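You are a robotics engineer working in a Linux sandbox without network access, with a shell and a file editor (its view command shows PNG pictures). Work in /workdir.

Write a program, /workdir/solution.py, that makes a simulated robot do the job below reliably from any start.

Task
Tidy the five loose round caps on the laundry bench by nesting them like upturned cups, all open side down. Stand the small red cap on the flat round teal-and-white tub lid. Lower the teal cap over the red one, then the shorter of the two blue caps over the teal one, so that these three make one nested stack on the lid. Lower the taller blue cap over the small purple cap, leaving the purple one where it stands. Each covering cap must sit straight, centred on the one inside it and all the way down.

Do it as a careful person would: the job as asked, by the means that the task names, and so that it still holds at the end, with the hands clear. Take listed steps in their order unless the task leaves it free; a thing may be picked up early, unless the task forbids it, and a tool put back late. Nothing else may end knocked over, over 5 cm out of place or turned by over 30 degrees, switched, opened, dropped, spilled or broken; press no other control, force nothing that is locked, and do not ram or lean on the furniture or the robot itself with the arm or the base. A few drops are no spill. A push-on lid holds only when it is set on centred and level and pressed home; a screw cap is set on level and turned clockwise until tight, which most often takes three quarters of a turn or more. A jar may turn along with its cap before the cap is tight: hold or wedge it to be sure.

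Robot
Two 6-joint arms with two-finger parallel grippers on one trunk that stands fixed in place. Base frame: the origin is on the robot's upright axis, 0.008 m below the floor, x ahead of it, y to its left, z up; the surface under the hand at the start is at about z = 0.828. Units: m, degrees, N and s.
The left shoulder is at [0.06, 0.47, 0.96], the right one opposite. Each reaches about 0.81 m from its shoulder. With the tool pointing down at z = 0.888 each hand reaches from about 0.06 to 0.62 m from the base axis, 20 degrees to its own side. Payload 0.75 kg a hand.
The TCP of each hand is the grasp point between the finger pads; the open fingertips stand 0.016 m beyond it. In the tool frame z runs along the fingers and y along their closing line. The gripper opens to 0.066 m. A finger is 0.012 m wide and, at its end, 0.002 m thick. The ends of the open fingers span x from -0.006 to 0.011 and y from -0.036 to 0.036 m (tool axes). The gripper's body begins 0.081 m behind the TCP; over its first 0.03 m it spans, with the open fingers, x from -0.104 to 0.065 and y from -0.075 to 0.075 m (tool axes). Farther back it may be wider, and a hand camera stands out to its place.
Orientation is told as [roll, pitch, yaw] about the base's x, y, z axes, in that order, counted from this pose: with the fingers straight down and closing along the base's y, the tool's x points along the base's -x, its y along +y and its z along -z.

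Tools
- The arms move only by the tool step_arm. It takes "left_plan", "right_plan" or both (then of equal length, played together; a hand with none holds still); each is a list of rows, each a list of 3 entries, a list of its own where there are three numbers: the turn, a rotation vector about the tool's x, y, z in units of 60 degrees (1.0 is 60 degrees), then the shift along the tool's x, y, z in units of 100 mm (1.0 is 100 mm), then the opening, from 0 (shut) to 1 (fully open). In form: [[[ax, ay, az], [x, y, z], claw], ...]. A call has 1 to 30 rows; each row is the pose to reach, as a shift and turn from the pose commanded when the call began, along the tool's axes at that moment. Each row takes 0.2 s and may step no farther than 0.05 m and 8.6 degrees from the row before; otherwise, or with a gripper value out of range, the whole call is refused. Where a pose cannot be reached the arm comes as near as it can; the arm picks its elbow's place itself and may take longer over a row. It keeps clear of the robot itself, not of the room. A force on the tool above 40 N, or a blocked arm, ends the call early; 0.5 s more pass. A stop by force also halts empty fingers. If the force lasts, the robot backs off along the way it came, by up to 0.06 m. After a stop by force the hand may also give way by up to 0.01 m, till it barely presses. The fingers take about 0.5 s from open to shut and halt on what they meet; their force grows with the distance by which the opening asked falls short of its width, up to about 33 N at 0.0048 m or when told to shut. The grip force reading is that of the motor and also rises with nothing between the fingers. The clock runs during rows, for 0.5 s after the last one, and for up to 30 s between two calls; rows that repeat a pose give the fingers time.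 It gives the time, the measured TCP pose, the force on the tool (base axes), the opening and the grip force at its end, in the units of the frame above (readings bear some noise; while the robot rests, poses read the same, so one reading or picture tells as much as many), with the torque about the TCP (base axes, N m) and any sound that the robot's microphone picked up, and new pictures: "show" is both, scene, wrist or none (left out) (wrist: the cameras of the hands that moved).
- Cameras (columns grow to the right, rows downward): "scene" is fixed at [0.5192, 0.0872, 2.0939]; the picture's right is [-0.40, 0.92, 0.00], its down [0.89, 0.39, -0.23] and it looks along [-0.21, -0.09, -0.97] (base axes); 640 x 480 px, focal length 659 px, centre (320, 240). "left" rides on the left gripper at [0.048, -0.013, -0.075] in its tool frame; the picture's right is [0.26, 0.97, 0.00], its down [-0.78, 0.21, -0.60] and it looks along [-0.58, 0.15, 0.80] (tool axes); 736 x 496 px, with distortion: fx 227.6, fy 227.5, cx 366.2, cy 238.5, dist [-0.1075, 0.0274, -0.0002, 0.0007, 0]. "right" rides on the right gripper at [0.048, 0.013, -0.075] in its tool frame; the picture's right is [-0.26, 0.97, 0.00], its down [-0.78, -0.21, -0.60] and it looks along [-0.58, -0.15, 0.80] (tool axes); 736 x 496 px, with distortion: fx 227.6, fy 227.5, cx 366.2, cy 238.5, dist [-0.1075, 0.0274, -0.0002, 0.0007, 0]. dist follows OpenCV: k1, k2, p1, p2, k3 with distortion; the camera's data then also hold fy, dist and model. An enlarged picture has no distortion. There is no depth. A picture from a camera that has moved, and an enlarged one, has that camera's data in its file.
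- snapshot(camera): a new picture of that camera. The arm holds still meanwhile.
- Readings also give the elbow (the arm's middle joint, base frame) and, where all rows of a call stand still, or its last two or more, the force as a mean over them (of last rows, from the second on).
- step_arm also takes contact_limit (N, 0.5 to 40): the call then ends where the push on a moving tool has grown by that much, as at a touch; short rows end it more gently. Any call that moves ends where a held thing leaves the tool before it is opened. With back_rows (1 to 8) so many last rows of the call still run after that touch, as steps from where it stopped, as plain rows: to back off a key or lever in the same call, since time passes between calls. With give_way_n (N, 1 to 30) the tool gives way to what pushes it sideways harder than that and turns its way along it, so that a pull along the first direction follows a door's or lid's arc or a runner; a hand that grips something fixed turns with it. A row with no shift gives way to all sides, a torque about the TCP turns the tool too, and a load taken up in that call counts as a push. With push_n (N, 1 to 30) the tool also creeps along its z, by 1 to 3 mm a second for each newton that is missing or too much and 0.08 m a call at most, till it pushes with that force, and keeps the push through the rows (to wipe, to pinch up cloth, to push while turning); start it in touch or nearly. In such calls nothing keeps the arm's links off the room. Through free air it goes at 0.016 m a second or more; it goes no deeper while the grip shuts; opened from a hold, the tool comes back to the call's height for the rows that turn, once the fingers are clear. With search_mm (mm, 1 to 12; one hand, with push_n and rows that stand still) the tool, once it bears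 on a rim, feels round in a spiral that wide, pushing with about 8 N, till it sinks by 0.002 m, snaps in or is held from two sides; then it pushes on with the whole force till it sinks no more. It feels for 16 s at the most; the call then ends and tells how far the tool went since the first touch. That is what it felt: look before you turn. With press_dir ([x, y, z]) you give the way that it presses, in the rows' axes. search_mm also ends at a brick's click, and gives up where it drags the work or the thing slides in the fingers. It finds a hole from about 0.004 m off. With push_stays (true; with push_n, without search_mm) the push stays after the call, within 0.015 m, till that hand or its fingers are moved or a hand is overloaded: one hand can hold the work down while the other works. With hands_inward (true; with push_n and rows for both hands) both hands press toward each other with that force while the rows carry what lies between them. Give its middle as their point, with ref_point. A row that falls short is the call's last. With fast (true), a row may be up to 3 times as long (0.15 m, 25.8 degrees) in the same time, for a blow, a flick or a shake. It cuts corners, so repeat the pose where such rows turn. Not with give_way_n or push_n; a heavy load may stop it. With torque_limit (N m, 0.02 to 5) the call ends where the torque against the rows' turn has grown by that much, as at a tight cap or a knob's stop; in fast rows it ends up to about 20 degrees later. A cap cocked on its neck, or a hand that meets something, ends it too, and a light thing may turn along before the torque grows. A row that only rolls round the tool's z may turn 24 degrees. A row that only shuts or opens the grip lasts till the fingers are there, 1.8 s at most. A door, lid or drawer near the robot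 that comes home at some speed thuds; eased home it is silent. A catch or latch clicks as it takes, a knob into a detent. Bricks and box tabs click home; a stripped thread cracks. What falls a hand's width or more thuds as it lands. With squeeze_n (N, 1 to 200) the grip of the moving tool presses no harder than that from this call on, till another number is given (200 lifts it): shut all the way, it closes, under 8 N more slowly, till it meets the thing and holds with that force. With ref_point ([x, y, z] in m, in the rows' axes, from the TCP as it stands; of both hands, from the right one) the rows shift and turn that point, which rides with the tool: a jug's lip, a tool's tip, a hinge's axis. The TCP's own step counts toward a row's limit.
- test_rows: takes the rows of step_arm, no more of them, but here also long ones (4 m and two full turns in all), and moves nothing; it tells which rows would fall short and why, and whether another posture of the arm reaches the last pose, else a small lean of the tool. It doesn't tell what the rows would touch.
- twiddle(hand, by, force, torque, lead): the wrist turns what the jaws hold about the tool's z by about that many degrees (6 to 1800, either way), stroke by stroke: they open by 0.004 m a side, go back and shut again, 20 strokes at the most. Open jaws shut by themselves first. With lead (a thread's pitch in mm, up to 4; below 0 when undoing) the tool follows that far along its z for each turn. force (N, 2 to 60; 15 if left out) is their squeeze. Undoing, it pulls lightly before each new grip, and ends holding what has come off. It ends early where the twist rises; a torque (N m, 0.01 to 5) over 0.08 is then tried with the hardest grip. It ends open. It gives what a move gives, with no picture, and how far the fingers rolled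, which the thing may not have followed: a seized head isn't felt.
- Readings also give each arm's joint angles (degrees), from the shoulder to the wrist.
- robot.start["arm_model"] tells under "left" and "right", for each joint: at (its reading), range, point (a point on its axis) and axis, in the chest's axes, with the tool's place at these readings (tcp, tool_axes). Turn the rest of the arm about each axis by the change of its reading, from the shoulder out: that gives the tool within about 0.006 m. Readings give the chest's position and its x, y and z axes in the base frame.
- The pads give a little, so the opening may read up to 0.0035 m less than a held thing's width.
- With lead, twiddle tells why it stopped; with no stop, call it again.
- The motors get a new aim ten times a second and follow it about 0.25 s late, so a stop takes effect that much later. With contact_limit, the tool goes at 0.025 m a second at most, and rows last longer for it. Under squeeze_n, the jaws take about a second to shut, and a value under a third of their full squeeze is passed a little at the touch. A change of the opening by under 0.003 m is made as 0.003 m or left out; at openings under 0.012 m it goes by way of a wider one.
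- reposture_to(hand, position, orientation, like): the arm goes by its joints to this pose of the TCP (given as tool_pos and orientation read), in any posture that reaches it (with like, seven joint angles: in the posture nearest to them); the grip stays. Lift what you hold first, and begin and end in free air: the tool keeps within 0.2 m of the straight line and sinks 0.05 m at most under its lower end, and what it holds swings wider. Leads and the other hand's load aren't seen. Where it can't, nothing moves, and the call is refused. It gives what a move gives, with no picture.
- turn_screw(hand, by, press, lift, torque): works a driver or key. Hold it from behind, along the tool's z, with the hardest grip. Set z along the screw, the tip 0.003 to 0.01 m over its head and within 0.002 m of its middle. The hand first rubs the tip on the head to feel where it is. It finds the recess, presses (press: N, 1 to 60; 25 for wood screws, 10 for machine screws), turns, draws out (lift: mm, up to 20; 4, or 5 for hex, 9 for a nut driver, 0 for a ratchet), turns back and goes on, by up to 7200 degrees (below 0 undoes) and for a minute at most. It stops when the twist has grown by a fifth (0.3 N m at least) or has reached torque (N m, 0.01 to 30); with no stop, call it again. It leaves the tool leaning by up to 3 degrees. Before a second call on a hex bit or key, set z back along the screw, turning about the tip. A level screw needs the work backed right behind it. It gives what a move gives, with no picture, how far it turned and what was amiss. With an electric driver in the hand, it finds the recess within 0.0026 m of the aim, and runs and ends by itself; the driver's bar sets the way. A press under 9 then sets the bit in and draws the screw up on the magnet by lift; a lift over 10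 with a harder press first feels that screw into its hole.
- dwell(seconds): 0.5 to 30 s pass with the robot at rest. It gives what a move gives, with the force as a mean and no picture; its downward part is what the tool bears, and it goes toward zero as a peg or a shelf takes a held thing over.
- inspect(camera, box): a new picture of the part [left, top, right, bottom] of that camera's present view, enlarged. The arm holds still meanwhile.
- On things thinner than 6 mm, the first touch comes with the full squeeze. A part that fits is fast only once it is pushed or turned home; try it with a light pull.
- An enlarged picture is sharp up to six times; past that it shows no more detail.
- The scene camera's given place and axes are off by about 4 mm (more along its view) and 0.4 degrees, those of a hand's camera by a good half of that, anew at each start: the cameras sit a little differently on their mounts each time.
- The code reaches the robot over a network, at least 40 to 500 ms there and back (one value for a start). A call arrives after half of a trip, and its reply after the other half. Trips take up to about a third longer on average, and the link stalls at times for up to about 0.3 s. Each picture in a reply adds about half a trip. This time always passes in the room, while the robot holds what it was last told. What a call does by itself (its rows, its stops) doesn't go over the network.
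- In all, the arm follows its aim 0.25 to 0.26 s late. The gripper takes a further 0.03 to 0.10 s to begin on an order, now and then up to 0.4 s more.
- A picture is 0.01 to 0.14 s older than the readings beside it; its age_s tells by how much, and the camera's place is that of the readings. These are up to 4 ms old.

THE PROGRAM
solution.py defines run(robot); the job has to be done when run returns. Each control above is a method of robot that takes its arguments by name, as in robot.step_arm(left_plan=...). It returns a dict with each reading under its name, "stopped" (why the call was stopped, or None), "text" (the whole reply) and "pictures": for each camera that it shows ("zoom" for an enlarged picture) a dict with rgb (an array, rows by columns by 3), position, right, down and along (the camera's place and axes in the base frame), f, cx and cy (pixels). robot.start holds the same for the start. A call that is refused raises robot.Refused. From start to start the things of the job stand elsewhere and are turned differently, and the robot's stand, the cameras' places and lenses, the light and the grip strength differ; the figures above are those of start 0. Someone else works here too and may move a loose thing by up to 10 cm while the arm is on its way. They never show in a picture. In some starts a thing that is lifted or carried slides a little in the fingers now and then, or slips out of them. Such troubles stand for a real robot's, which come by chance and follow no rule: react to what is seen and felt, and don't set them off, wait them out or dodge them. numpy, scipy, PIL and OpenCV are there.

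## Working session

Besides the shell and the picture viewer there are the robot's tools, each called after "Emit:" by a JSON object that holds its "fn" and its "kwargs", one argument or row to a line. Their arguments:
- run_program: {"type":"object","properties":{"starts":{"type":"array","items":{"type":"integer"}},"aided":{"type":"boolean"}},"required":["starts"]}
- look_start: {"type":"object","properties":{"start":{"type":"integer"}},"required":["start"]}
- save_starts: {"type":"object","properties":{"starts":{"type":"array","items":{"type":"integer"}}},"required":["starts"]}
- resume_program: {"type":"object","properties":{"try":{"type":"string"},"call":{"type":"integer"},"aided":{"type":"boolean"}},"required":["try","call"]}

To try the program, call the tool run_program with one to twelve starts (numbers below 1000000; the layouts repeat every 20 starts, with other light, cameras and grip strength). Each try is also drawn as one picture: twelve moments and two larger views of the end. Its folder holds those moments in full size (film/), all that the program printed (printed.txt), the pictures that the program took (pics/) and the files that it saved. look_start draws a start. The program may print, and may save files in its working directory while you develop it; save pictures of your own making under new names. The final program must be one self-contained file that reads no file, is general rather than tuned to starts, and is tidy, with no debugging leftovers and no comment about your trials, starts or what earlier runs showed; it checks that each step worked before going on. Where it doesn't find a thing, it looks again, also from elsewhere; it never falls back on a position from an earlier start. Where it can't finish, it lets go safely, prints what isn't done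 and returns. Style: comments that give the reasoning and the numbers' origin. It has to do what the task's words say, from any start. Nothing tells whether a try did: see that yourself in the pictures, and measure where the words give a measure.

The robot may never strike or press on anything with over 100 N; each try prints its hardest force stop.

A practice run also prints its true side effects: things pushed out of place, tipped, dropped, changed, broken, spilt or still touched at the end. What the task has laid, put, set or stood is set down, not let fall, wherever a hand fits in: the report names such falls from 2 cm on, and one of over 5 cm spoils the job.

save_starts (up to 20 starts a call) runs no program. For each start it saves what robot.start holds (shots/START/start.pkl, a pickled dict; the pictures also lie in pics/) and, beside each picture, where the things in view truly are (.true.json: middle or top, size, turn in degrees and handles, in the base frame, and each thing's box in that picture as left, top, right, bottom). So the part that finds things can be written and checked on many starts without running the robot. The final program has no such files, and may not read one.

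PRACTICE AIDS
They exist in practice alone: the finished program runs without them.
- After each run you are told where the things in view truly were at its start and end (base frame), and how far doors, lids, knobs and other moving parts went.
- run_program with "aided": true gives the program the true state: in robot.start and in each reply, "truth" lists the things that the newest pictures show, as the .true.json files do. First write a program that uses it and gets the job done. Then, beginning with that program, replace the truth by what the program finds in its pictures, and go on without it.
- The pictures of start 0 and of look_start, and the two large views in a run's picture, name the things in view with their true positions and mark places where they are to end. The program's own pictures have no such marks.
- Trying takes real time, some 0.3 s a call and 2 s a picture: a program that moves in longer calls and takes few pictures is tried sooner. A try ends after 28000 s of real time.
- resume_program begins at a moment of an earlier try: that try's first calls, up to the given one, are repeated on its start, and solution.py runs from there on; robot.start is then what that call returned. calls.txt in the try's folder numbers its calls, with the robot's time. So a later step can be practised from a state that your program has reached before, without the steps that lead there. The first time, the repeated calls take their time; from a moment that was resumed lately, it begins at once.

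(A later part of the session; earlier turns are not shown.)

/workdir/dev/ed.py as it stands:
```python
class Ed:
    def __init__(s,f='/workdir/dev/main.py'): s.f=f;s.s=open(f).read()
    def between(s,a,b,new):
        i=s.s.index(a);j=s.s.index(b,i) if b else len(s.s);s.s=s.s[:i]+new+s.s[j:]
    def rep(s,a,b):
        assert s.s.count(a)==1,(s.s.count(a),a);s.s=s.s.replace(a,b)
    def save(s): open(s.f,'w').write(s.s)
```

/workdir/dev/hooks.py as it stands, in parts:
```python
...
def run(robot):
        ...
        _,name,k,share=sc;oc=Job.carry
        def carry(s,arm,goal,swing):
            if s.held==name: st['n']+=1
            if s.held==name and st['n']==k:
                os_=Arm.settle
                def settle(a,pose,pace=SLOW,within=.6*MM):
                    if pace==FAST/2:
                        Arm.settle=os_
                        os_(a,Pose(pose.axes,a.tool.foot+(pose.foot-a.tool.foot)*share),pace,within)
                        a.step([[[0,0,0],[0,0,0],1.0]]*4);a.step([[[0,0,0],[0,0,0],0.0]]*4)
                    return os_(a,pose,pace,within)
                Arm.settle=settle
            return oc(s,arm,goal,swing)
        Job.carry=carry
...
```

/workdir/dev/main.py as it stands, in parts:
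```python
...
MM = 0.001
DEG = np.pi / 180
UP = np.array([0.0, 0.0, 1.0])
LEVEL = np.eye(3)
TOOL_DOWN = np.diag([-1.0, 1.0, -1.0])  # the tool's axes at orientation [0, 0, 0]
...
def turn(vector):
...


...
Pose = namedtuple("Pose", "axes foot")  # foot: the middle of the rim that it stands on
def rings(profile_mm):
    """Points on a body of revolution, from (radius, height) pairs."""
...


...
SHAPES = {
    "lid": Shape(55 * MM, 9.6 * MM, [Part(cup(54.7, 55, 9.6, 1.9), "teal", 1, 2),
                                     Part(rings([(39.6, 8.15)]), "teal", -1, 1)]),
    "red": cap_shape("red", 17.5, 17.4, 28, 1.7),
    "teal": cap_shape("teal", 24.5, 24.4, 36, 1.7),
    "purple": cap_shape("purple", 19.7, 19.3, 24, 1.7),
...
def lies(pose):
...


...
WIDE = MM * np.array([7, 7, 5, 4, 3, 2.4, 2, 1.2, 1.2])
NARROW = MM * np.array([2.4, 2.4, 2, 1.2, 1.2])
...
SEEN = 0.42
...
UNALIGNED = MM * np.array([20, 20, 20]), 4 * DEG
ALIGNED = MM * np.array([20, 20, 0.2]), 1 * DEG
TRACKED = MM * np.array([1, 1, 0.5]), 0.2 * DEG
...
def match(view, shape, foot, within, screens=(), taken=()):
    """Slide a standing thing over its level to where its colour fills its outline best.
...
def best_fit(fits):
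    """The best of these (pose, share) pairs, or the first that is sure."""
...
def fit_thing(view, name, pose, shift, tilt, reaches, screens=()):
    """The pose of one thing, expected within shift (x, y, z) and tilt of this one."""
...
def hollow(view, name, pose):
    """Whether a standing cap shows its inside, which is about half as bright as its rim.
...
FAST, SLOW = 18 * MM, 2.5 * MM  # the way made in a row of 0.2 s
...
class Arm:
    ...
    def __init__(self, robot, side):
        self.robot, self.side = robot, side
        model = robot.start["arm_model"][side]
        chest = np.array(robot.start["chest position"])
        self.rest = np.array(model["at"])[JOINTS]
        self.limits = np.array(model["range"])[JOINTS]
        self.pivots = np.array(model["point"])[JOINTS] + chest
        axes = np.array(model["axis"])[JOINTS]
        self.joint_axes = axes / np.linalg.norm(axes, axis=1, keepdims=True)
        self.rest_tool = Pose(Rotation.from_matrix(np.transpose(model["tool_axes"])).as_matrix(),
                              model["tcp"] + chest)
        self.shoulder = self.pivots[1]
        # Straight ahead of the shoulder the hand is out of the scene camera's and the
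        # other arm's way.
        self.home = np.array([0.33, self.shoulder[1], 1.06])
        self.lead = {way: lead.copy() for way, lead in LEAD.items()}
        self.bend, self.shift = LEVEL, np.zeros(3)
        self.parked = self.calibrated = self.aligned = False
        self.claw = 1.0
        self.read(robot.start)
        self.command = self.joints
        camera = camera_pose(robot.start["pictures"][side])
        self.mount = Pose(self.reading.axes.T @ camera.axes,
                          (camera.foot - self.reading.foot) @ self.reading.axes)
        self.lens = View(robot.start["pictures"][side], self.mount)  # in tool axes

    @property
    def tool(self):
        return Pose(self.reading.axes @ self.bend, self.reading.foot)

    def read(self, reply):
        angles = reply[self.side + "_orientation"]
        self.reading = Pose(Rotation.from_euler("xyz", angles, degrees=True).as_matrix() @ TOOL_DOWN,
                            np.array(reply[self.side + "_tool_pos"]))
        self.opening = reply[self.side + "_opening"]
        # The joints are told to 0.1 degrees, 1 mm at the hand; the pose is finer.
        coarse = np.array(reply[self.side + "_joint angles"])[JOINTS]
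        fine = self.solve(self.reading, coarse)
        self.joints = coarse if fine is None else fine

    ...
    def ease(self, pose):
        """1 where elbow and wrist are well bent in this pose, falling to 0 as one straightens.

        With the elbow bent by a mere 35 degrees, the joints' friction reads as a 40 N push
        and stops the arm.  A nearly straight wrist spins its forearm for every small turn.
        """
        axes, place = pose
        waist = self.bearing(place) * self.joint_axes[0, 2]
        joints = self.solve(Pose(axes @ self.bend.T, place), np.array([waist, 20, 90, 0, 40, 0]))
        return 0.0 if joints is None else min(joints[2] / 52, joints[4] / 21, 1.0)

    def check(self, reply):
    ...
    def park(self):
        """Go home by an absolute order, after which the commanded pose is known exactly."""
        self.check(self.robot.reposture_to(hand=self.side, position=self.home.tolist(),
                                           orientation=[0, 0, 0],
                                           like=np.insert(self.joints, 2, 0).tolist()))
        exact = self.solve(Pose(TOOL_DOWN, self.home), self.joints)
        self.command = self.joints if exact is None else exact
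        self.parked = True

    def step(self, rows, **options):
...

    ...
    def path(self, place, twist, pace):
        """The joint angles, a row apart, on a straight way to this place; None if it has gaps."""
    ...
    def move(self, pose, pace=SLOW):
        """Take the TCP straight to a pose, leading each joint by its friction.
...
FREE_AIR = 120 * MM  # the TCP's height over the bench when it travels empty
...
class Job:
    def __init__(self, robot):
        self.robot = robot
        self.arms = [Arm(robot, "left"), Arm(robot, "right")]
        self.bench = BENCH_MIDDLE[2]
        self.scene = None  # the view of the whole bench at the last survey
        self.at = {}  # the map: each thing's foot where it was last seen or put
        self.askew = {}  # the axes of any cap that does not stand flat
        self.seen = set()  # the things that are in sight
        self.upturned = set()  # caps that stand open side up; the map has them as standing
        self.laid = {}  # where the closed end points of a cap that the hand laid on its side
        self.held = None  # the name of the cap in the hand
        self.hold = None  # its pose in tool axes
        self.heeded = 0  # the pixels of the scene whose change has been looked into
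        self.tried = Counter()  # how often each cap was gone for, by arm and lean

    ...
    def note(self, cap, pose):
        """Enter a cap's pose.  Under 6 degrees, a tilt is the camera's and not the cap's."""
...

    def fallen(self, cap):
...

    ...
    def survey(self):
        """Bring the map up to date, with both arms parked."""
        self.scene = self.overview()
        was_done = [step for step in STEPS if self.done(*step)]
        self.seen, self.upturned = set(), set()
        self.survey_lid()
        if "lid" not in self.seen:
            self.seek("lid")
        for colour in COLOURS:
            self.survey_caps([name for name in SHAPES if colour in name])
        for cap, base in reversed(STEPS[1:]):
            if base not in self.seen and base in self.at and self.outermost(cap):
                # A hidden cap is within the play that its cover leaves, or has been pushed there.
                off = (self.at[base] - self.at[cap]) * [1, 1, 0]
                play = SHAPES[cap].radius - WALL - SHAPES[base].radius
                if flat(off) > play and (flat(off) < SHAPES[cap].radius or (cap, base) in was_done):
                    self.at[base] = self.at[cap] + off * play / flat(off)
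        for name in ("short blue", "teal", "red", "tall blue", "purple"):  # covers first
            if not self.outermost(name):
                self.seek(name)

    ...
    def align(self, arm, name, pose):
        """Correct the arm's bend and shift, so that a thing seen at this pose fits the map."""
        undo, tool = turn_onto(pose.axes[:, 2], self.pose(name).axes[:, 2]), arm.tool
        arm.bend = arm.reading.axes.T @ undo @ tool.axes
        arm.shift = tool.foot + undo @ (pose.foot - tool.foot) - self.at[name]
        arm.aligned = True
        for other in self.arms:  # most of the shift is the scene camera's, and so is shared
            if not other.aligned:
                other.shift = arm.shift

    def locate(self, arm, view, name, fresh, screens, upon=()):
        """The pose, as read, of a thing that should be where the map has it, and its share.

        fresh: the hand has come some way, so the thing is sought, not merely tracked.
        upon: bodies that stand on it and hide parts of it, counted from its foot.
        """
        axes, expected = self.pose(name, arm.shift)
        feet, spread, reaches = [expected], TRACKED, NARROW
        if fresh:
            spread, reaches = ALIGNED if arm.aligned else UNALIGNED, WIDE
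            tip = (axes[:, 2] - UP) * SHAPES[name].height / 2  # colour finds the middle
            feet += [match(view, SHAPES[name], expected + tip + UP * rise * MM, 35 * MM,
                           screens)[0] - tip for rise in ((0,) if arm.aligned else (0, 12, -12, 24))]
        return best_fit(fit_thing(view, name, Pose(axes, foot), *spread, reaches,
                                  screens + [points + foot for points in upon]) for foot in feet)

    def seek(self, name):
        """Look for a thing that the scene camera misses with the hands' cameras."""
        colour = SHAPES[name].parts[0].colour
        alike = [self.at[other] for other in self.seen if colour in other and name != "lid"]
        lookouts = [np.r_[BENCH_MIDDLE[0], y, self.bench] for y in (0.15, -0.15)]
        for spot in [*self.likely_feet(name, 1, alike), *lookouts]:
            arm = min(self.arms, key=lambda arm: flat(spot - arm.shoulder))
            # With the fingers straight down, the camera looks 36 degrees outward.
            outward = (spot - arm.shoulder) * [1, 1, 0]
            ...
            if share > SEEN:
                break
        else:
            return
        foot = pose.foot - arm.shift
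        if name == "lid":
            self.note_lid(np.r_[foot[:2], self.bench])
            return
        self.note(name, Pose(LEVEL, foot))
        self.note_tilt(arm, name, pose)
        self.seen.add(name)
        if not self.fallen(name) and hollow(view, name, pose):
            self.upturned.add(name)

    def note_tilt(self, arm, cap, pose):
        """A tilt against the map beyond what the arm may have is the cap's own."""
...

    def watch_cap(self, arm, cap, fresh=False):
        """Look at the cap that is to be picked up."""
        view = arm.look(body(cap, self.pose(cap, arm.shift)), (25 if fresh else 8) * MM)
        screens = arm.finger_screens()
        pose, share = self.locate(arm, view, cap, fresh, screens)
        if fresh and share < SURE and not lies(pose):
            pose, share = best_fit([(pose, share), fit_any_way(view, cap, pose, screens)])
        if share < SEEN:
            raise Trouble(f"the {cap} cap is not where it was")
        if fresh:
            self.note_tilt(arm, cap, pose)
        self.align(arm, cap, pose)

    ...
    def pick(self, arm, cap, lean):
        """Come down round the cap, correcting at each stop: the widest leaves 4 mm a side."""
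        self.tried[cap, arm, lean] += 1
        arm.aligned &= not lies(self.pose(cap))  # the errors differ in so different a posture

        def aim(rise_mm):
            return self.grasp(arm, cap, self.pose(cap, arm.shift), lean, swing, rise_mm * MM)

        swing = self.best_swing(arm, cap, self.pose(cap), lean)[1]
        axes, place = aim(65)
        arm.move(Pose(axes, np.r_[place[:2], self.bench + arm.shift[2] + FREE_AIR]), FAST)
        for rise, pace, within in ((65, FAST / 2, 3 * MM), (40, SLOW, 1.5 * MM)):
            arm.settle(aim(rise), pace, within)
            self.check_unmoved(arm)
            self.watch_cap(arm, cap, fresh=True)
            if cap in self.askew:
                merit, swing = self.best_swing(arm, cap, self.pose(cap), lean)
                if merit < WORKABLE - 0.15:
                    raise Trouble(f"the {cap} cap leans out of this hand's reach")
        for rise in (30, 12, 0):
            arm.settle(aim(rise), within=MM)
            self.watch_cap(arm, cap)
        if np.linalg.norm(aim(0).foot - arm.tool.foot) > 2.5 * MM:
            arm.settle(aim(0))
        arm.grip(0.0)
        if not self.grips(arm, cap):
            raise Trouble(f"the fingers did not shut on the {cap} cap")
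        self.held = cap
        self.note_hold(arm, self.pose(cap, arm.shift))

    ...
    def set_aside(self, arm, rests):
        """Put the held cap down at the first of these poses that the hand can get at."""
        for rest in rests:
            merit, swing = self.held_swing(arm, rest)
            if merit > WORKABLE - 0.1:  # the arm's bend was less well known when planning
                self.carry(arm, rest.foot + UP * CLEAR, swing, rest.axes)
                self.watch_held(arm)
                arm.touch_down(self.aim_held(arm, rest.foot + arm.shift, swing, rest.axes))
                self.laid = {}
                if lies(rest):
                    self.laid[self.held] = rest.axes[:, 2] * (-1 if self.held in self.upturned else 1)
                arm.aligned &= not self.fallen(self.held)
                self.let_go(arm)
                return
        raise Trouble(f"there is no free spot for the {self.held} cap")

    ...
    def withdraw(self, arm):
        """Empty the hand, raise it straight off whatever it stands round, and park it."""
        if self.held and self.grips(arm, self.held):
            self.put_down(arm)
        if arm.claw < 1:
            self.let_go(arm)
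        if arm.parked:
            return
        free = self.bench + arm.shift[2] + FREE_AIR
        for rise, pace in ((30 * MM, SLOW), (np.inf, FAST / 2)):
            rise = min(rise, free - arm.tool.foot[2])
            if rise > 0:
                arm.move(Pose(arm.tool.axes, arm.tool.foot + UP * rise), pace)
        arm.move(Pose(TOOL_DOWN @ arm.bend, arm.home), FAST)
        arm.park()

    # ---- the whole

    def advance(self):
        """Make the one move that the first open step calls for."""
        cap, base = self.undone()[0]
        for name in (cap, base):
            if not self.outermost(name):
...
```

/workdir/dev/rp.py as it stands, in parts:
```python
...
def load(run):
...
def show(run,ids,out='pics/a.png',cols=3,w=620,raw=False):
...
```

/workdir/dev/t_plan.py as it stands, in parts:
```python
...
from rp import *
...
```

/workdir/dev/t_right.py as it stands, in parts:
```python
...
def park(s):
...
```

Emit:
{"fn": "run_program", "kwargs": {
  "starts": [4,7,8,9,10,11],
  "aided": true
}}

```text
start 4: the program ran to its end; ended at 98 s after 60 calls; force stops 0; side effects: none; picture: runs/014_start4/film.png
truly, at the start (base frame, m): lid middle [0.292, 0.179, 0.829], turned -89.0 degrees; lid middle [0.393, 0.07, 0.82], turned -89.0 degrees; lid middle [0.392, 0.24, 0.833], turned -89.0 degrees; lid middle [0.425, -0.1, 0.835], turned -89.0 degrees; lid middle [0.315, -0.161, 0.841], turned -89.0 degrees; lid middle [0.294, -0.041, 0.827], turned -89.0 degrees
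truly, at the end (base frame, m): lid middle [0.34, 0.131, 0.833], turned -136.0 degrees; lid middle [0.393, 0.07, 0.82], turned -89.0 degrees; lid middle [0.392, 0.24, 0.833], turned -89.0 degrees; lid middle [0.425, -0.1, 0.835], turned -89.0 degrees; lid middle [0.315, -0.161, 0.841], turned -89.0 degrees; lid middle [0.294, -0.041, 0.827], turned -89.0 degrees; sponge middle [0.523, -0.514, 0.832]; fan swing button middle [0.567, -0.404, 0.831], slid to -0.0 (shut 0.0, open 0.002); fan remote middle [0.582, -0.414, 0.823], turned -94.0 degrees; fan speed button middle [0.592, -0.406, 0.831], slid to -0.0 (shut 0.0, open 0.002); fan remote power button middle [0.617, -0.408, 0.831], slid to -0.0 (shut 0.0, open 0.002); drying rack remote middle [0.582, -0.329, 0.823], turned -85.0 degrees; hand towel middle [0.709, 0.111, 0.818], its own corners [[0.497, 0.26, 0.819], [0.508, -0.041, 0.819], [0.911, -0.032, 0.819], [0.9, 0.269, 0.819]], 100% lying open; clothes peg middle [0.638, -0.526, 0.82], turned -14.0 degrees; peg jaw middle [0.644, -0.52, 0.82], turned to -0.0 degrees (shut 0.0, open 16.0); plastic hanger middle [0.612, 0.487, 0.818], turned -89.0 degrees
truly, parts that move: fan swing button slides from 0 (shut) to 2 (open) mm: -0 at the start, -0 to -0 on the way, -0 at the end; fan speed button slides from 0 (shut) to 2 (open) mm: -0 at the start, -0 to -0 on the way, -0 at the end; fan remote power button slides from 0 (shut) to 2 (open) mm: -0 at the start, -0 to -0 on the way, -0 at the end; peg jaw turns from 0 (shut) to 16 (open) degrees: -0 at the start, -0 to -0 on the way, -0 at the end
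STAGED ('drop', 'red', 2, 0.3)
Looking again: the red cap is not seen between the fingers
Looking again: the red cap leans out of this hand's reach
Looking again: the left arm cannot reach [0.334, 0.133, 0.934]
Looking again: the left arm cannot reach [0.334, 0.133, 0.934]
Looking again: the left arm cannot reach [0.334, 0.133, 0.934]
Looking again: the left arm cannot reach [0.334, 0.133, 0.934]
Looking again: the left arm cannot reach [0.334, 0.133, 0.934]
Looking again: the left arm cannot reach [0.334, 0.133, 0.934]
Looking again: the left arm cannot reach [0.334, 0.133, 0.934]
Looking again: the left arm cannot reach [0.334, 0.133, 0.934]
Looking again: the left arm cannot reach [0.334, 0.133, 0.934]
Looking again: the left arm cannot reach [0.334, 0.133, 0.934]
Not done: the red cap is not seated on the lid one.
['off [67.3, 126.0, 341.9, 122.1]'] plans 2 zooms 23 cpu 8 F (16, 43, 83.1)

start 7: the program crashed; ended at 195 s after 138 calls; force stops 0; side effects: softener/cap is still touched; picture: runs/014_start7/film.png
truly, at the start (base frame, m): lid middle [0.334, 0.182, 0.837], turned -87.0 degrees; lid middle [0.44, 0.077, 0.828], turned -87.0 degrees; lid middle [0.431, 0.247, 0.841], turned -87.0 degrees; lid middle [0.478, -0.091, 0.843], turned -87.0 degrees; lid middle [0.372, -0.156, 0.849], turned -87.0 degrees; lid middle [0.346, -0.037, 0.835], turned -87.0 degrees; plastic hanger middle [0.641, 0.503, 0.826], turned -87.0 degrees
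truly, at the end (base frame, m): lid middle [0.439, 0.077, 0.846], turned -85.0 degrees; lid middle [0.44, 0.077, 0.828], turned -87.0 degrees; lid middle [0.457, 0.091, 0.89], turned -98.0 degrees; lid middle [0.478, -0.091, 0.843], turned -87.0 degrees; lid middle [0.372, -0.156, 0.849], turned -87.0 degrees; lid middle [0.346, -0.037, 0.835], turned -87.0 degrees; hand towel middle [0.753, 0.132, 0.826], its own corners [[0.536, 0.272, 0.826], [0.559, -0.029, 0.826], [0.961, -0.003, 0.827], [0.938, 0.298, 0.827]], 100% lying open; sponge middle [0.595, -0.5, 0.839]; fan swing button middle [0.634, -0.389, 0.838], slid to -0.0 (shut 0.0, open 0.002); rack light button middle [0.603, -0.31, 0.838], slid to -0.0 (shut 0.0, open 0.002); fan remote middle [0.649, -0.397, 0.83], turned -92.0 degrees; rack down button middle [0.628, -0.306, 0.838], slid to -0.0 (shut 0.0, open 0.002); drying rack remote middle [0.645, -0.313, 0.83], turned -83.0 degrees; sock middle [0.768, -0.188, 0.828], its own corners (two of the hem, then the upper outer ends) [[0.619, -0.066, 0.832], [0.706, -0.254, 0.825], [0.953, -0.264, 0.826], [0.948, -0.183, 0.827]], the middle of its top edge [0.719, -0.17, 0.825], 100% lying open; plastic hanger middle [0.641, 0.503, 0.826], turned -87.0 degrees; rack up button middle [0.678, -0.3, 0.838], slid to -0.0 (shut 0.0, open 0.002)
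truly, parts that move: rack light button slides from 0 (shut) to 2 (open) mm: -0 at the start, -0 to -0 on the way, -0 at the end; rack down button slides from 0 (shut) to 2 (open) mm: -0 at the start, -0 to -0 on the way, -0 at the end; fan swing button slides from 0 (shut) to 2 (open) mm: -0 at the start, -0 to -0 on the way, -0 at the end; fan speed button slides from 0 (shut) to 2 (open) mm: -0 at the start, -0 to -0 on the way, -0 at the end; fan remote power button slides from 0 (shut) to 2 (open) mm: -0 at the start, -0 to -0 on the way, -0 at the end; rack stop button slides from 0 (shut) to 2 (open) mm: -0 at the start, -0 to -0 on the way, -0 at the end; rack up button slides from 0 (shut) to 2 (open) mm: -0 at the start, -0 to -0 on the way, -0 at the end
STAGED ('drop', 'teal', 2, 0.5)
Looking again: the teal cap is not seen between the fingers
Looking again: the red one is not where it was
['off [1.6, 39.6, 211.8, 122.1]'] plans 3 zooms 52 cpu 15 F (26, 41, 73.2)
Traceback (most recent call last):
  File "solution.py", line 1428, in run
    try:_run2(robot)
        ~~~~~^^^^^^^
  File "solution.py", line 1374, in run
    try:_run(_Spy(robot))
        ~~~~^^^^^^^^^^^^^
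  File "solution.py", line 1310, in run
    job.work()
    ~~~~~~~~^^
  File "solution.py", line 1297, in work
    self.withdraw(arm)
    ~~~~~~~~~~~~~^^^^^
  File "solution.py", line 1258, in withdraw
    self.put_down(arm)
    ~~~~~~~~~~~~~^^^^^
  File "solution.py", line 1243, in put_down
    self.set_aside(arm, self.rests(self.held, self.at[self.held]))
    ~~~~~~~~~~~~~~^^^^^^^^^^^^^^^^^^^^^^^^^^^^^^^^^^^^^^^^^^^^^^^^
  File "solution.py", line 1354, in f
    try:r=o(s,*a,**k)
          ~^^^^^^^^^^
  File "solution.py", line 1228, in set_aside
    self.carry(arm, rest.foot + UP * CLEAR, swing, rest.axes)
    ~~~~~~~~~~^^^^^^^^^^^^^^^^^^^^^^^^^^^^^^^^^^^^^^^^^^^^^^^
TypeError: run.<locals>.carry() takes 4 positional arguments but 5 were given

start 8: the program crashed; ended at 128 s after 86 calls; force stops 0; side effects: bleach bottle/cap is still touched; picture: runs/014_start8/film.png
truly, at the start (base frame, m): lid middle [0.383, 0.169, 0.825], turned -95.0 degrees; lid middle [0.473, 0.051, 0.816], turned -95.0 degrees; lid middle [0.489, 0.22, 0.829], turned -95.0 degrees; lid middle [0.487, -0.122, 0.831], turned -95.0 degrees; lid middle [0.372, -0.171, 0.837], turned -95.0 degrees; lid middle [0.363, -0.05, 0.823], turned -95.0 degrees; drying rack remote middle [0.62, -0.365, 0.819], turned -91.0 degrees
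truly, at the end (base frame, m): lid middle [0.409, 0.102, 0.829], turned -148.0 degrees; lid middle [0.473, 0.05, 0.816], turned -95.0 degrees; lid middle [0.489, 0.22, 0.829], turned -95.0 degrees; lid middle [0.487, -0.122, 0.831], turned -95.0 degrees; lid middle [0.372, -0.171, 0.837], turned -95.0 degrees; lid middle [0.363, -0.05, 0.823], turned -95.0 degrees; sponge middle [0.543, -0.544, 0.828]; fan swing button middle [0.598, -0.439, 0.827], slid to -0.0 (shut 0.0, open 0.002); rack light button middle [0.579, -0.356, 0.827], slid to -0.0 (shut 0.0, open 0.002); fan remote middle [0.612, -0.449, 0.819], turned -100.0 degrees; fan speed button middle [0.623, -0.443, 0.827], slid to -0.0 (shut 0.0, open 0.002); rack down button middle [0.604, -0.356, 0.827], slid to -0.0 (shut 0.0, open 0.002); hand towel middle [0.791, 0.059, 0.814], its own corners [[0.596, 0.229, 0.815], [0.576, -0.072, 0.815], [0.977, -0.103, 0.815], [0.997, 0.197, 0.815]], 100% lying open; drying rack remote middle [0.62, -0.365, 0.819], turned -91.0 degrees; fan remote power button middle [0.647, -0.448, 0.827], slid to -0.0 (shut 0.0, open 0.002); rack stop button middle [0.629, -0.357, 0.827], slid to -0.0 (shut 0.0, open 0.002)
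truly, parts that move: fan swing button slides from 0 (shut) to 2 (open) mm: -0 at the start, -0 to -0 on the way, -0 at the end; rack light button slides from 0 (shut) to 2 (open) mm: -0 at the start, -0 to -0 on the way, -0 at the end; fan speed button slides from 0 (shut) to 2 (open) mm: -0 at the start, -0 to -0 on the way, -0 at the end; rack down button slides from 0 (shut) to 2 (open) mm: -0 at the start, -0 to -0 on the way, -0 at the end; fan remote power button slides from 0 (shut) to 2 (open) mm: -0 at the start, -0 to -0 on the way, -0 at the end; rack stop button slides from 0 (shut) to 2 (open) mm: -0 at the start, -0 to -0 on the way, -0 at the end; rack up button slides from 0 (shut) to 2 (open) mm: -0 at the start, -0 to -0 on the way, -0 at the end; peg jaw turns from 0 (shut) to 16 (open) degrees: -0 at the start, -0 to -0 on the way, -0 at the end
STAGED ('drop', 'red', 2, 0.33)
Looking again: the red cap is not seen between the fingers
Looking again: the red cap leans out of this hand's reach
['off [68.8, 147.8, 341.9, 122.1]'] plans 3 zooms 34 cpu 11 F (22, 44, 67.2)
Traceback (most recent call last):
  File "solution.py", line 1428, in run
    try:_run2(robot)
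        ~~~~~^^^^^^^
  File "solution.py", line 1374, in run
    try:_run(_Spy(robot))
        ~~~~^^^^^^^^^^^^^
  File "solution.py", line 1310, in run
    job.work()
    ~~~~~~~~^^
  File "solution.py", line 1303, in work
    self.advance()
    ~~~~~~~~~~~~^^
  File "solution.py", line 1291, in advance
    self.set_aside(plan.arm, [plan.goal])
    ~~~~~~~~~~~~~~^^^^^^^^^^^^^^^^^^^^^^^
  File "solution.py", line 1354, in f
    try:r=o(s,*a,**k)
          ~^^^^^^^^^^
  File "solution.py", line 1228, in set_aside
    self.carry(arm, rest.foot + UP * CLEAR, swing, rest.axes)
    ~~~~~~~~~~^^^^^^^^^^^^^^^^^^^^^^^^^^^^^^^^^^^^^^^^^^^^^^^
TypeError: run.<locals>.carry() takes 4 positional arguments but 5 were given

start 9: the program crashed; ended at 111 s after 67 calls; force stops 0; side effects: polish aerosol/cap is still touched; picture: runs/014_start9/film.png
truly, at the start (base frame, m): lid middle [0.369, 0.145, 0.839], turned -84.0 degrees; lid middle [0.48, 0.046, 0.83], turned -84.0 degrees; lid middle [0.462, 0.215, 0.843], turned -84.0 degrees; lid middle [0.528, -0.119, 0.845], turned -84.0 degrees; lid middle [0.425, -0.191, 0.851], turned -84.0 degrees; lid middle [0.392, -0.074, 0.837], turned -84.0 degrees; plastic hanger middle [0.657, 0.483, 0.828], turned -84.0 degrees
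truly, at the end (base frame, m): lid middle [0.369, 0.145, 0.839], turned -84.0 degrees; lid middle [0.48, 0.046, 0.83], turned -84.0 degrees; lid middle [0.462, 0.215, 0.843], turned -84.0 degrees; lid middle [0.528, -0.119, 0.845], turned -84.0 degrees; lid middle [0.385, -0.134, 0.853], turned 9.0 degrees; lid middle [0.392, -0.073, 0.837], turned -85.0 degrees; plastic hanger middle [0.657, 0.483, 0.828], turned -84.0 degrees; drying rack remote middle [0.706, -0.332, 0.833], turned -80.0 degrees; sock middle [0.822, -0.201, 0.83], its own corners (two of the hem, then the upper outer ends) [[0.666, -0.087, 0.834], [0.764, -0.27, 0.828], [1.011, -0.266, 0.828], [1.002, -0.186, 0.83]], the middle of its top edge [0.773, -0.185, 0.828], 100% lying open
truly, parts that move: rack light button slides from 0 (shut) to 2 (open) mm: -0 at the start, -0 to -0 on the way, -0 at the end; fan swing button slides from 0 (shut) to 2 (open) mm: -0 at the start, -0 to -0 on the way, -0 at the end; rack down button slides from 0 (shut) to 2 (open) mm: -0 at the start, -0 to -0 on the way, -0 at the end
STAGED ('drop', 'tall blue', 2, 0.45)
Looking again: the tall blue cap is not seen between the fingers
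['off [148.9, 116.6, 342.0, 36.2]'] plans 2 zooms 27 cpu 9 F (16, 29, 114.3)
Traceback (most recent call last):
  File "solution.py", line 1428, in run
    try:_run2(robot)
        ~~~~~^^^^^^^
  File "solution.py", line 1374, in run
    try:_run(_Spy(robot))
        ~~~~^^^^^^^^^^^^^
  File "solution.py", line 1310, in run
    job.work()
    ~~~~~~~~^^
  File "solution.py", line 1303, in work
    self.advance()
    ~~~~~~~~~~~~^^
  File "solution.py", line 1291, in advance
    self.set_aside(plan.arm, [plan.goal])
    ~~~~~~~~~~~~~~^^^^^^^^^^^^^^^^^^^^^^^
  File "solution.py", line 1354, in f
    try:r=o(s,*a,**k)
          ~^^^^^^^^^^
  File "solution.py", line 1228, in set_aside
    self.carry(arm, rest.foot + UP * CLEAR, swing, rest.axes)
    ~~~~~~~~~~^^^^^^^^^^^^^^^^^^^^^^^^^^^^^^^^^^^^^^^^^^^^^^^
TypeError: run.<locals>.carry() takes 4 positional arguments but 5 were given

start 10: the program ran to its end; ended at 363 s after 223 calls; force stops 0; side effects: polish aerosol/cap on the floor; picture: runs/014_start10/film.png
truly, at the start (base frame, m): lid middle [0.373, 0.129, 0.834], turned -84.0 degrees; lid middle [0.484, 0.031, 0.825], turned -84.0 degrees; lid middle [0.466, 0.2, 0.838], turned -84.0 degrees; lid middle [0.532, -0.135, 0.84], turned -84.0 degrees; lid middle [0.429, -0.207, 0.846], turned -84.0 degrees; lid middle [0.396, -0.089, 0.832], turned -84.0 degrees
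truly, at the end (base frame, m): lid middle [0.373, 0.129, 0.834], turned -84.0 degrees; lid middle [0.484, 0.031, 0.825], turned -84.0 degrees; lid middle [0.466, 0.2, 0.838], turned -84.0 degrees; lid middle [0.532, -0.135, 0.84], turned -84.0 degrees; lid middle [-1.316, -1.078, 0.029], turned 13.0 degrees; lid middle [0.394, -0.087, 0.832], turned -87.0 degrees; plastic hanger middle [0.661, 0.467, 0.823], turned -84.0 degrees; sponge middle [0.67, -0.538, 0.837]; rack light button middle [0.669, -0.347, 0.836], slid to -0.0 (shut 0.0, open 0.002); rack down button middle [0.693, -0.342, 0.836], slid to -0.0 (shut 0.0, open 0.002)
truly, parts that move: rack light button slides from 0 (shut) to 2 (open) mm: -0 at the start, -0 to -0 on the way, -0 at the end; rack down button slides from 0 (shut) to 2 (open) mm: -0 at the start, -0 to -0 on the way, -0 at the end; fan swing button slides from 0 (shut) to 2 (open) mm: -0 at the start, -0 to -0 on the way, -0 at the end; rack stop button slides from 0 (shut) to 2 (open) mm: -0 at the start, -0 to -0 on the way, -0 at the end; rack up button slides from 0 (shut) to 2 (open) mm: -0 at the start, -0 to -0 on the way, -0 at the end
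STAGED ('drop', 'tall blue', 2, 0.3)
Looking again: the tall blue cap is not seen between the fingers
Looking again: the tall blue one is not in sight
Looking again: the tall blue one is not in sight
Looking again: the tall blue one is not in sight
Looking again: the tall blue one is not in sight
Looking again: the tall blue one is not in sight
Looking again: the tall blue one is not in sight
Looking again: the tall blue one is not in sight
Looking again: the tall blue one is not in sight
Looking again: the tall blue one is not in sight
Looking again: the tall blue one is not in sight
Not done: the tall blue cap is not seated on the purple one.
['off [148.8, 116.7, 341.5, 5.9]'] plans 1 zooms 115 cpu 37 F (19, 86, 89.5)

start 11: the program ran to its end; ended at 270 s after 175 calls; force stops 0; side effects: none; picture: runs/014_start11/film.png
truly, at the start (base frame, m): lid middle [0.371, 0.146, 0.827], turned -94.0 degrees; lid middle [0.463, 0.029, 0.818], turned -94.0 degrees; lid middle [0.476, 0.198, 0.831], turned -94.0 degrees; lid middle [0.48, -0.143, 0.833], turned -94.0 degrees; lid middle [0.366, -0.195, 0.839], turned -94.0 degrees; lid middle [0.355, -0.073, 0.825], turned -94.0 degrees; plastic hanger middle [0.716, 0.426, 0.816], turned -94.0 degrees
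truly, at the end (base frame, m): lid middle [0.462, 0.028, 0.837], turned -95.0 degrees; lid middle [0.463, 0.029, 0.818], turned -94.0 degrees; lid middle [0.462, 0.028, 0.841], turned -134.0 degrees; lid middle [0.48, -0.143, 0.833], turned -94.0 degrees; lid middle [0.366, -0.195, 0.839], turned -94.0 degrees; lid middle [0.355, -0.073, 0.825], turned -94.0 degrees; sponge middle [0.544, -0.564, 0.83]; rack light button middle [0.577, -0.376, 0.829], slid to -0.0 (shut 0.0, open 0.002); fan swing button middle [0.597, -0.458, 0.829], slid to -0.0 (shut 0.0, open 0.002); fan remote middle [0.611, -0.469, 0.821], turned -99.0 degrees; rack down button middle [0.602, -0.376, 0.829], slid to -0.0 (shut 0.0, open 0.002); fan speed button middle [0.622, -0.462, 0.829], slid to -0.0 (shut 0.0, open 0.002); drying rack remote middle [0.618, -0.384, 0.821], turned -90.0 degrees; rack stop button middle [0.627, -0.376, 0.829], slid to -0.0 (shut 0.0, open 0.002); fan remote power button middle [0.646, -0.466, 0.829], slid to -0.0 (shut 0.0, open 0.002); rack up button middle [0.652, -0.376, 0.829], slid to -0.0 (shut 0.0, open 0.002)
truly, parts that move: rack light button slides from 0 (shut) to 2 (open) mm: -0 at the start, -0 to -0 on the way, -0 at the end; fan swing button slides from 0 (shut) to 2 (open) mm: -0 at the start, -0 to -0 on the way, -0 at the end; rack down button slides from 0 (shut) to 2 (open) mm: -0 at the start, -0 to -0 on the way, -0 at the end; fan speed button slides from 0 (shut) to 2 (open) mm: -0 at the start, -0 to -0 on the way, -0 at the end; rack stop button slides from 0 (shut) to 2 (open) mm: -0 at the start, -0 to -0 on the way, -0 at the end; fan remote power button slides from 0 (shut) to 2 (open) mm: -0 at the start, -0 to -0 on the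 way, -0 at the end; rack up button slides from 0 (shut) to 2 (open) mm: -0 at the start, -0 to -0 on the way, -0 at the end
STAGED ('drop', 'teal', 2, 0.35)
Looking again: the teal cap is not seen between the fingers
['off [0.7, 0.9, 172.4, 122.3]'] plans 3 zooms 60 cpu 17 F (28, 125, 65.0)
```

```bash
cd /workdir; sed -i 's/def carry(s,arm,goal,swing):/def carry(s,arm,goal,*swing):/; s/return oc(s,arm,goal,swing)/return oc(s,arm,goal,*swing)/' dev/hooks.py
cat > dev/lg.sh <<'E'
# log after the first trouble, shortened
grep -v "  fit" runs/$1/dbg.txt | sed -n '/TROUBLE/,$p' | sed -E 's/li\[[^]]*\] pu\[[^]]*\]//; s/ +/ /g' | grep -v "in \(lower\|watch_base\) .*between" | cut -c1-${3:-215} | head -${2:-30}
E
for s in 4 8 9 7; do echo == $s; bash dev/lg.sh 014_start$s 14; done
```

```text
== 4
 TROUBLE c42 in watch_held the red cap is not seen between the fingers
 GRIP c43 (1.0,) 0.0658 [50.8 32.5 83.2 -0.9 51.2 0.4]
SURVEY c54 re[339.6, 118.2, 819.6] sh[414.8, -103.4, 802.1] ta[304.6, -164.7, 802.1] te[381.6, 237.0, 802.1] {'red': [-0.69, 0.72, -0.0]} off [67.3, 126.0, 341.9, 122.1]
PLAN red ('left', 75) [248.8 66.8 819.6] [1. 0. 0.]
 watch c60 t98 red shift [ 9.4 -0.7 13.4] bend [ 0.2 -1.3 -1.4] pinch [ 44.8 -47.3 18.6] ASKEW [-39.5 41.5 -0. ] [340. 131. 833.] 89
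 TROUBLE c60 in pick the red cap leans out of this hand's reach
== 8
 TROUBLE c43 in watch_held the red cap is not seen between the fingers
 GRIP c44 (1.0,) 0.066 [42.8 42.2 67.2 7.1 52.4 -4.1]
SURVEY c55 re[420.4, 84.2, 824.5] sh[491.6, -128.0, 807.0] ta[376.3, -178.3, 807.0] te[491.5, 213.9, 807.0] {'red': [-0.54, 0.84, 0.0]} off [68.9, 147.9, 341.9, 122.1]
PLAN red ('left', -38) [356.5 44.3 807. ] [0. 0. 1.]
 watch c59 t86 red shift [ 7.8 15.2 8.3] bend [ 1.2 -0.2 6.1] pinch [ 28.3 -57.4 21.3] ASKEW [-30.8 48.3 0. ] [410. 102. 829.] 90
 TROUBLE c59 in pick the red cap leans out of this hand's reach
SURVEY c70 re[420.5, 84.3, 824.5] sh[491.6, -128.0, 807.0] ta[376.3, -178.3, 807.0] te[491.5, 213.9, 807.0] {'red': [-0.54, 0.84, -0.0]} off [68.8, 147.8, 341.9, 122.1]
PLAN red ('left', 56) [556.5 124.3 807. ] [0. 0. 1.]
 watch c75 t112 red shift [ 1.9 14.3 7.7] bend [ 1.8 -1.6 5.3] pinch [ 42. -50.8 16.1] ASKEW [-30.8 48.3 -0. ] [410. 102. 829.] 90
 watch c78 t115 red shift [ 3.5 15.1 7.9] bend [ 1.5 -1.2 5.6] pinch [ 21.3 -34. 18.9] ASKEW [-30.8 48.3 -0. ] [410. 102. 829.] 90
 watch c80 t118 red shift [ 3.8 15. 8. ] bend [ 1.5 -1.2 5.7] pinch [ 16.9 -25. 18.7] ASKEW [-30.8 48.3 -0. ] [410. 102. 829.] 90
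 watch c83 t122 red shift [ 3.9 15.3 8.2] bend [ 1.5 -1.2 5.7] pinch [ 7.6 -10. 18.9] ASKEW [-30.8 48.3 -0. ] [410. 102. 829.] 90
 watch c85 t124 red shift [ 4.2 15.6 8.3] bend [ 1.4 -1.2 5.7] pinch [-0.5 0.3 19.2] ASKEW [-30.8 48.3 -0. ] [410. 102. 829.] 90
 GRIP c86 (0.0,) 0.035 [ 40. 23.7 111.4 47.3 17. 125.8]
== 9
 TROUBLE c41 in watch_held the tall blue cap is not seen between the fingers
 GRIP c42 (1.0,) 0.066 [49.5 21.4 96.5 2.2 35.1 -1.4]
SURVEY c53 re[374.7, 141.2, 823.3] sh[534.5, -123.6, 823.3] ta[388.5, -112.5, 851.3] te[467.5, 211.8, 823.3] {'tall blue': [0.16, -0.99, 0.0]} off [148.9, 116.6, 342.0, 36.2]
PLAN tall blue ('right', 48) [357.8 2.5 823.3] [0. 0. 1.]
 watch c57 t96 tall blue shift [-6.9 5. 6.2] bend [ 0.9 -1.2 -0.2] pinch [-9.6 58.9 37.4] ASKEW [ 9.4 -56.5 0. ] [ 387. -134. 854.] 90
 watch c60 t100 tall blue shift [-5.9 5.2 6.1] bend [ 1. -1.3 -0.3] pinch [-7.7 38.2 36. ] ASKEW [ 9.4 -56.5 0. ] [ 387. -134. 854.] 90
 watch c62 t102 tall blue shift [-5.7 5.3 6.3] bend [ 1. -1.3 -0.3] pinch [-6.4 28.9 35.3] ASKEW [ 9.4 -56.5 0. ] [ 387. -134. 854.] 90
 watch c64 t105 tall blue shift [-5. 5.8 6.1] bend [ 1.1 -1.3 -0.4] pinch [-3.6 12. 35.2] ASKEW [ 9.4 -56.5 0. ] [ 387. -134. 854.] 90
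 watch c66 t108 tall blue shift [-4.6 5.8 5.9] bend [ 1.1 -1.3 -0.4] pinch [-1.5 -1.1 34.8] ASKEW [ 9.4 -56.5 0. ] [ 387. -134. 854.] 90
 GRIP c67 (0.0,) 0.0554 [ 28.4 23.8 109.6 60.8 47. 65.5]
== 7
 TROUBLE c100 in watch_held the teal cap is not seen between the fingers
 GRIP c101 (1.0,) 0.0659 [44.5 26.8 85.4 4.6 44. -3.4]
 SEEK c118 teal True [440.7 121.6 830.6] [ 3. 25.2 51.4] [445. 133. 849.] 24
SURVEY c118 re[441.2, 82.0, 832.2] sh[480.6, -86.4, 822.6] ta[373.5, -152.0, 822.6] te[440.7, 121.6, 830.6] {'teal': [0.05, 0.44, 0.9]} off [1.6, 39.6, 211.8, 122.1]
PLAN teal ('left', 32) [441.2 82. 832.2] [0. 0. 1.]
 watch c122 t175 teal shift [ 9.7 10.2 8.2] bend [ 1.2 1.3 -1.8] pinch [ 2.8 -19.7 71.3] ASKEW [ 3. 25.2 51.4] [445. 133. 849.] 24
 watch c125 t178 teal shift [10.6 11.9 7.6] bend [ 0.6 1.4 -1.5] pinch [ 6.9 -7.7 59.3] ASKEW [ 3. 25.2 51.4] [445. 133. 849.] 24
 watch c127 t180 teal shift [10.6 12.7 7. ] bend [ 0.6 1.5 -1.5] pinch [ 5.9 -6.3 51.3] ASKEW [ 3. 25.2 51.4] [445. 133. 849.] 24
 watch c129 t182 teal shift [11.2 14.4 6.1] bend [ 0.6 1.6 -1.5] pinch [ 2. -3.2 35. ] ASKEW [ 3. 25.2 51.4] [445. 133. 849.] 24
 watch c131 t185 teal shift [11.5 15.7 5.3] bend [ 0.6 1.6 -1.4] pinch [-0.1 -1.2 24.2] ASKEW [ 3. 25.2 51.4] [445. 133. 849.] 24
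 GRIP c132 (0.0,) 0.0483 [ 30.2 22.4 117.2 106. 24.7 -101.7]
 TROUBLE c137 in watch_base the red one is not where it was
 TROUBLE c137 in lower the red one is not where it was
```

```bash
cd /workdir; grep -B3 "TROUBLE c137 in watch_base" runs/014_start7/dbg.txt | cut -c1-150; python - <<'E'
import sys,re;sys.path.insert(0,'dev')
from rp import *
show('runs/013_start0',[23,24],out='pics/a1.png',cols=2)
L,Z=load('runs/014_start7');ids=[i for i,l in enumerate(L) if l[3][0]=='lid'][-2:]
show('runs/014_start7',ids,out='pics/a2.png',cols=2)
cv2.imwrite('pics/a.png',np.vstack([cv2.imread('pics/a1.png'),cv2.imread('pics/a2.png')]))
E
```

```text
     fit 134 held teal z51 d [ 0.2 -0.3 -0.2] tilt [-0.4  0.8] q 0.84 
     fit 135 thing lid z51 d [-2.1 -6.9  0. ] tilt [0.2 0.7] q 0.05 
     fit 136 thing lid z51 d [-6.8  5.7 -0. ] tilt [ 4.5 -8.3] q 0.22 
  TROUBLE c137 in watch_base the red one is not where it was
```

View /workdir/pics/a.png

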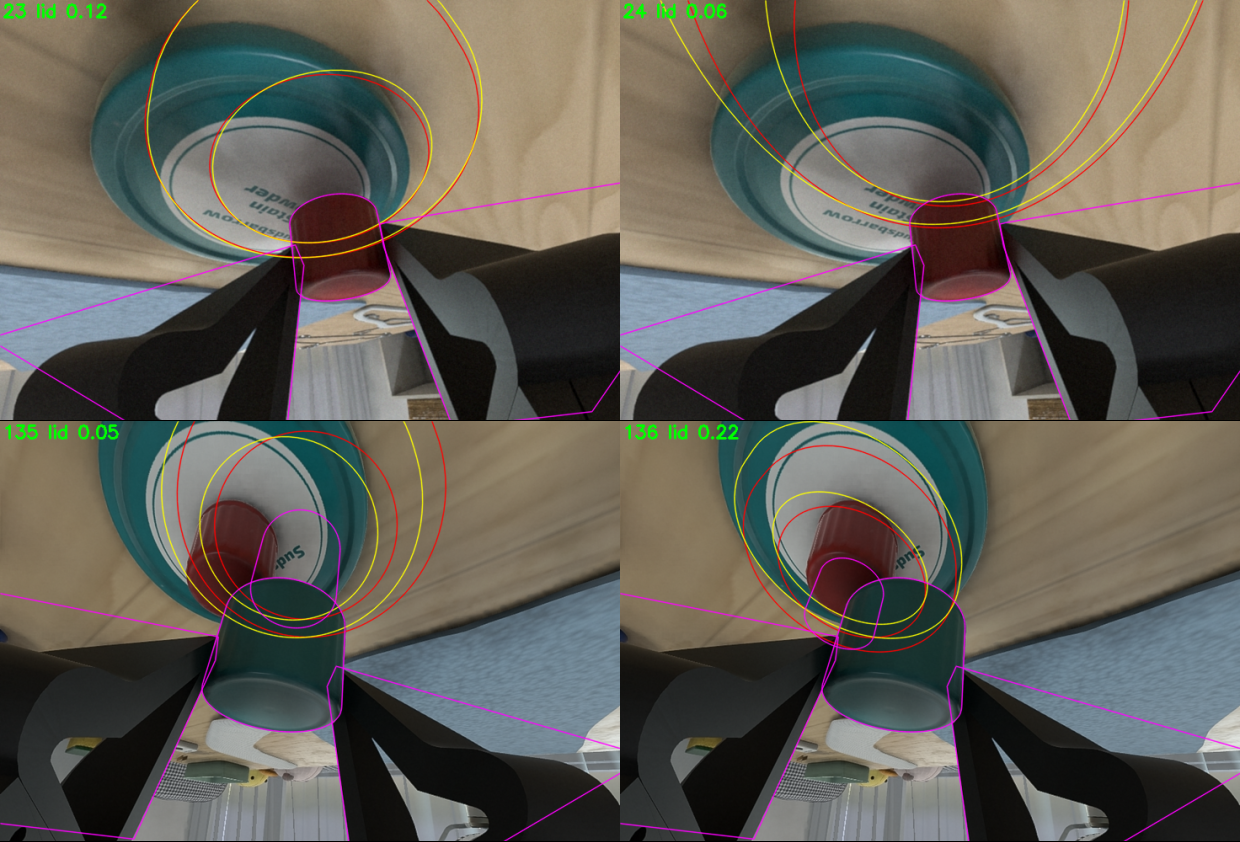

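```bash
cd /workdir; python - <<'E'
import sys;sys.path.insert(0,'dev')
from ed import Ed
e=Ed()
e.rep('''        self.parked = self.calibrated = self.aligned = False
''','''        self.aligned_at = None  # the joint angles at which those two were found
        self.parked = self.calibrated = False
''')
e.rep('''    def read(self, reply):''','''    @property
    def aligned(self):
        """Whether bend and shift hold: with the wrist turned far, they are 10 mm off again."""
        return self.aligned_at is not None and np.abs(self.joints - self.aligned_at)[3:].max() < 45

    def read(self, reply):''')
e.rep("        arm.aligned = True\n","        arm.aligned_at = arm.joints\n")
e.rep("            if not other.aligned:\n","            if other.aligned_at is None:\n")
e.rep("        arm.aligned &= not lies(self.pose(cap))  # the errors differ in so different a posture\n","")
e.rep("                arm.aligned &= not self.fallen(self.held)\n","")
e.rep('''        return 0.0 if joints is None else min(joints[2] / 52, joints[4] / 21, 1.0)
''','''        if joints is None:
            return 0.0
        to_stops = np.abs(self.limits - joints[:, None])[3:].min()
        return min(joints[2] / 52, joints[4] / 21, to_stops / 40, 1.0)
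''')
e.rep('''        and stops the arm.  A nearly straight wrist spins its forearm for every small turn.
''','''        and stops the arm.  A nearly straight wrist spins its forearm for every small turn,
        so the wrist's joints also need room to their stops.
''')
e.rep("like=np.insert(self.joints, 2, 0)","like=np.insert(self.rest, 2, 0)")
e.between("        axes, expected = self.pose(name, arm.shift)","    def seek",'''        axes, expected = self.pose(name, arm.shift)

        def best_of(feet, spread, reaches):
            return best_fit(fit_thing(view, name, Pose(axes, foot), *spread, reaches,
                                      screens + [points + foot for points in upon]) for foot in feet)

        if not fresh:
            return best_of([expected], TRACKED, NARROW)
        spread, rises = (ALIGNED, [0]) if arm.aligned else (UNALIGNED, [0, 12, -12, 24])
        tip = (axes[:, 2] - UP) * SHAPES[name].height / 2  # colour finds the middle
        feet = [match(view, SHAPES[name], expected + tip + UP * rise * MM, 35 * MM, screens)[0] - tip
                for rise in rises]
        pose, share = best_of([expected, *feet], spread, WIDE)
        if share < SEEN:  # from close by, perspective can mislead the colour match
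            return best_of(expected + rings([(12, 0), (24, 0)])[::8], spread, WIDE)
        return pose, share

''')
e.between("        free = self.bench + arm.shift[2] + FREE_AIR\n        for rise","    # ---- the whole",'''        free = self.bench + arm.shift[2] + FREE_AIR
        try:
            for rise, pace in ((30 * MM, SLOW), (np.inf, FAST / 2)):
                rise = min(rise, free - arm.tool.foot[2])
                if rise > 0:
                    arm.move(Pose(arm.tool.axes, arm.tool.foot + UP * rise), pace)
            arm.move(Pose(TOOL_DOWN @ arm.bend, arm.home), FAST)
        except Trouble:  # parking takes its own way, which may dip by 50 mm
            rises = np.linspace(0, free + 60 * MM - arm.tool.foot[2], 20)
            arm.step([[[0, 0, 0], (UP @ arm.tool.axes * rise / 0.1).tolist(), 1] for rise in rises])
        arm.park()

''')
e.rep('''        self.upturned = set()  # caps''','''        self.by_hand = set()  # those of them whose place only a hand's camera has told
        self.upturned = set()  # caps''')
e.rep("self.seen, self.upturned = set(), set()","self.seen, self.by_hand, self.upturned = set(), set(), set()")
e.between("        self.note(name, Pose(LEVEL, foot))\n        self.note_tilt","    def watch_cap",'''        self.note(name, Pose(pose.axes if self.tilted(arm, LEVEL, pose) else LEVEL, foot))
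        self.seen.add(name)
        self.by_hand.add(name)
        if not self.fallen(name) and hollow(view, name, pose):
            self.upturned.add(name)

    @staticmethod
    def tilted(arm, axes, pose):
        """Whether a pose as seen is tilted against these axes by more than the arm may be."""
        return pose.axes[:, 2] @ axes[:, 2] < np.cos((6 if arm.aligned else 10) * DEG)

''')
e.rep('''        if fresh:
            self.note_tilt(arm, cap, pose)
''','''        if fresh and (cap in self.by_hand or self.tilted(arm, self.pose(cap).axes, pose)):
            self.note(cap, Pose(pose.axes, pose.foot - arm.shift))
            self.by_hand.add(cap)
''')
e.save()
E
python dev/t_right.py 1 50 | cut -c1-140 & python dev/t_right.py 2 50 | cut -c1-140 >/tmp/o2; wait; cat /tmp/o2
```

```text
1 teal 34 [0.57 0.03] [] no hand can get at the teal cap jump 0 j5 99 el 99 room 9000 9000 t3
17 red -54 [ 0.53 -0.1 ] [] no hand can get at the red cap jump 0 j5 99 el 99 room 9000 9000 t3
9 red 41 [ 0.6  -0.02] [] no hand can get at the red cap jump 0 j5 99 el 99 room 9000 9000 t17
   hit red [0.42 0.19 0.85] [-0.1  -0.74 -0.67] ['teal'] 0.007078252577955468
7 red UP [0.42 0.19] [('l', 48, 108), ('l', 56, 113)] ok jump 9 j5 48 el 51 room -1 26 t3
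Counter({'ok': 47, 'no hand can ge': 3})
11 short blue UP [ 0.56 -0.05] [('l', 56, 137), ('l', 48, 113)] ok jump 6 j5 24 el 36 room 2 33 t5
12 red 172 [0.41 0.18] [] no hand can get at the red cap jump 0 j5 99 el 99 room 9000 9000 t3
9 red -52 [ 0.42 -0.01] [] no hand can get at the red cap jump 0 j5 99 el 99 room 9000 9000 t14
6 red -14 [0.5  0.14] [] no hand can get at the red cap jump 0 j5 99 el 99 room 9000 9000 t4
   hit red [ 0.53 -0.09  0.84] [-0.02  0.67 -0.74] ['red', 'short blue'] 0.0077265946147463405
10 red -87 [ 0.53 -0.08] [('r', 48, 113)] ok jump 9 j5 54 el 36 room -1 36 t1
13 teal -57 [ 0.59 -0.04] [] no hand can get at the teal cap jump 0 j5 99 el 99 room 9000 9000 t4
Counter({'ok': 46, 'no hand can ge': 4})
```

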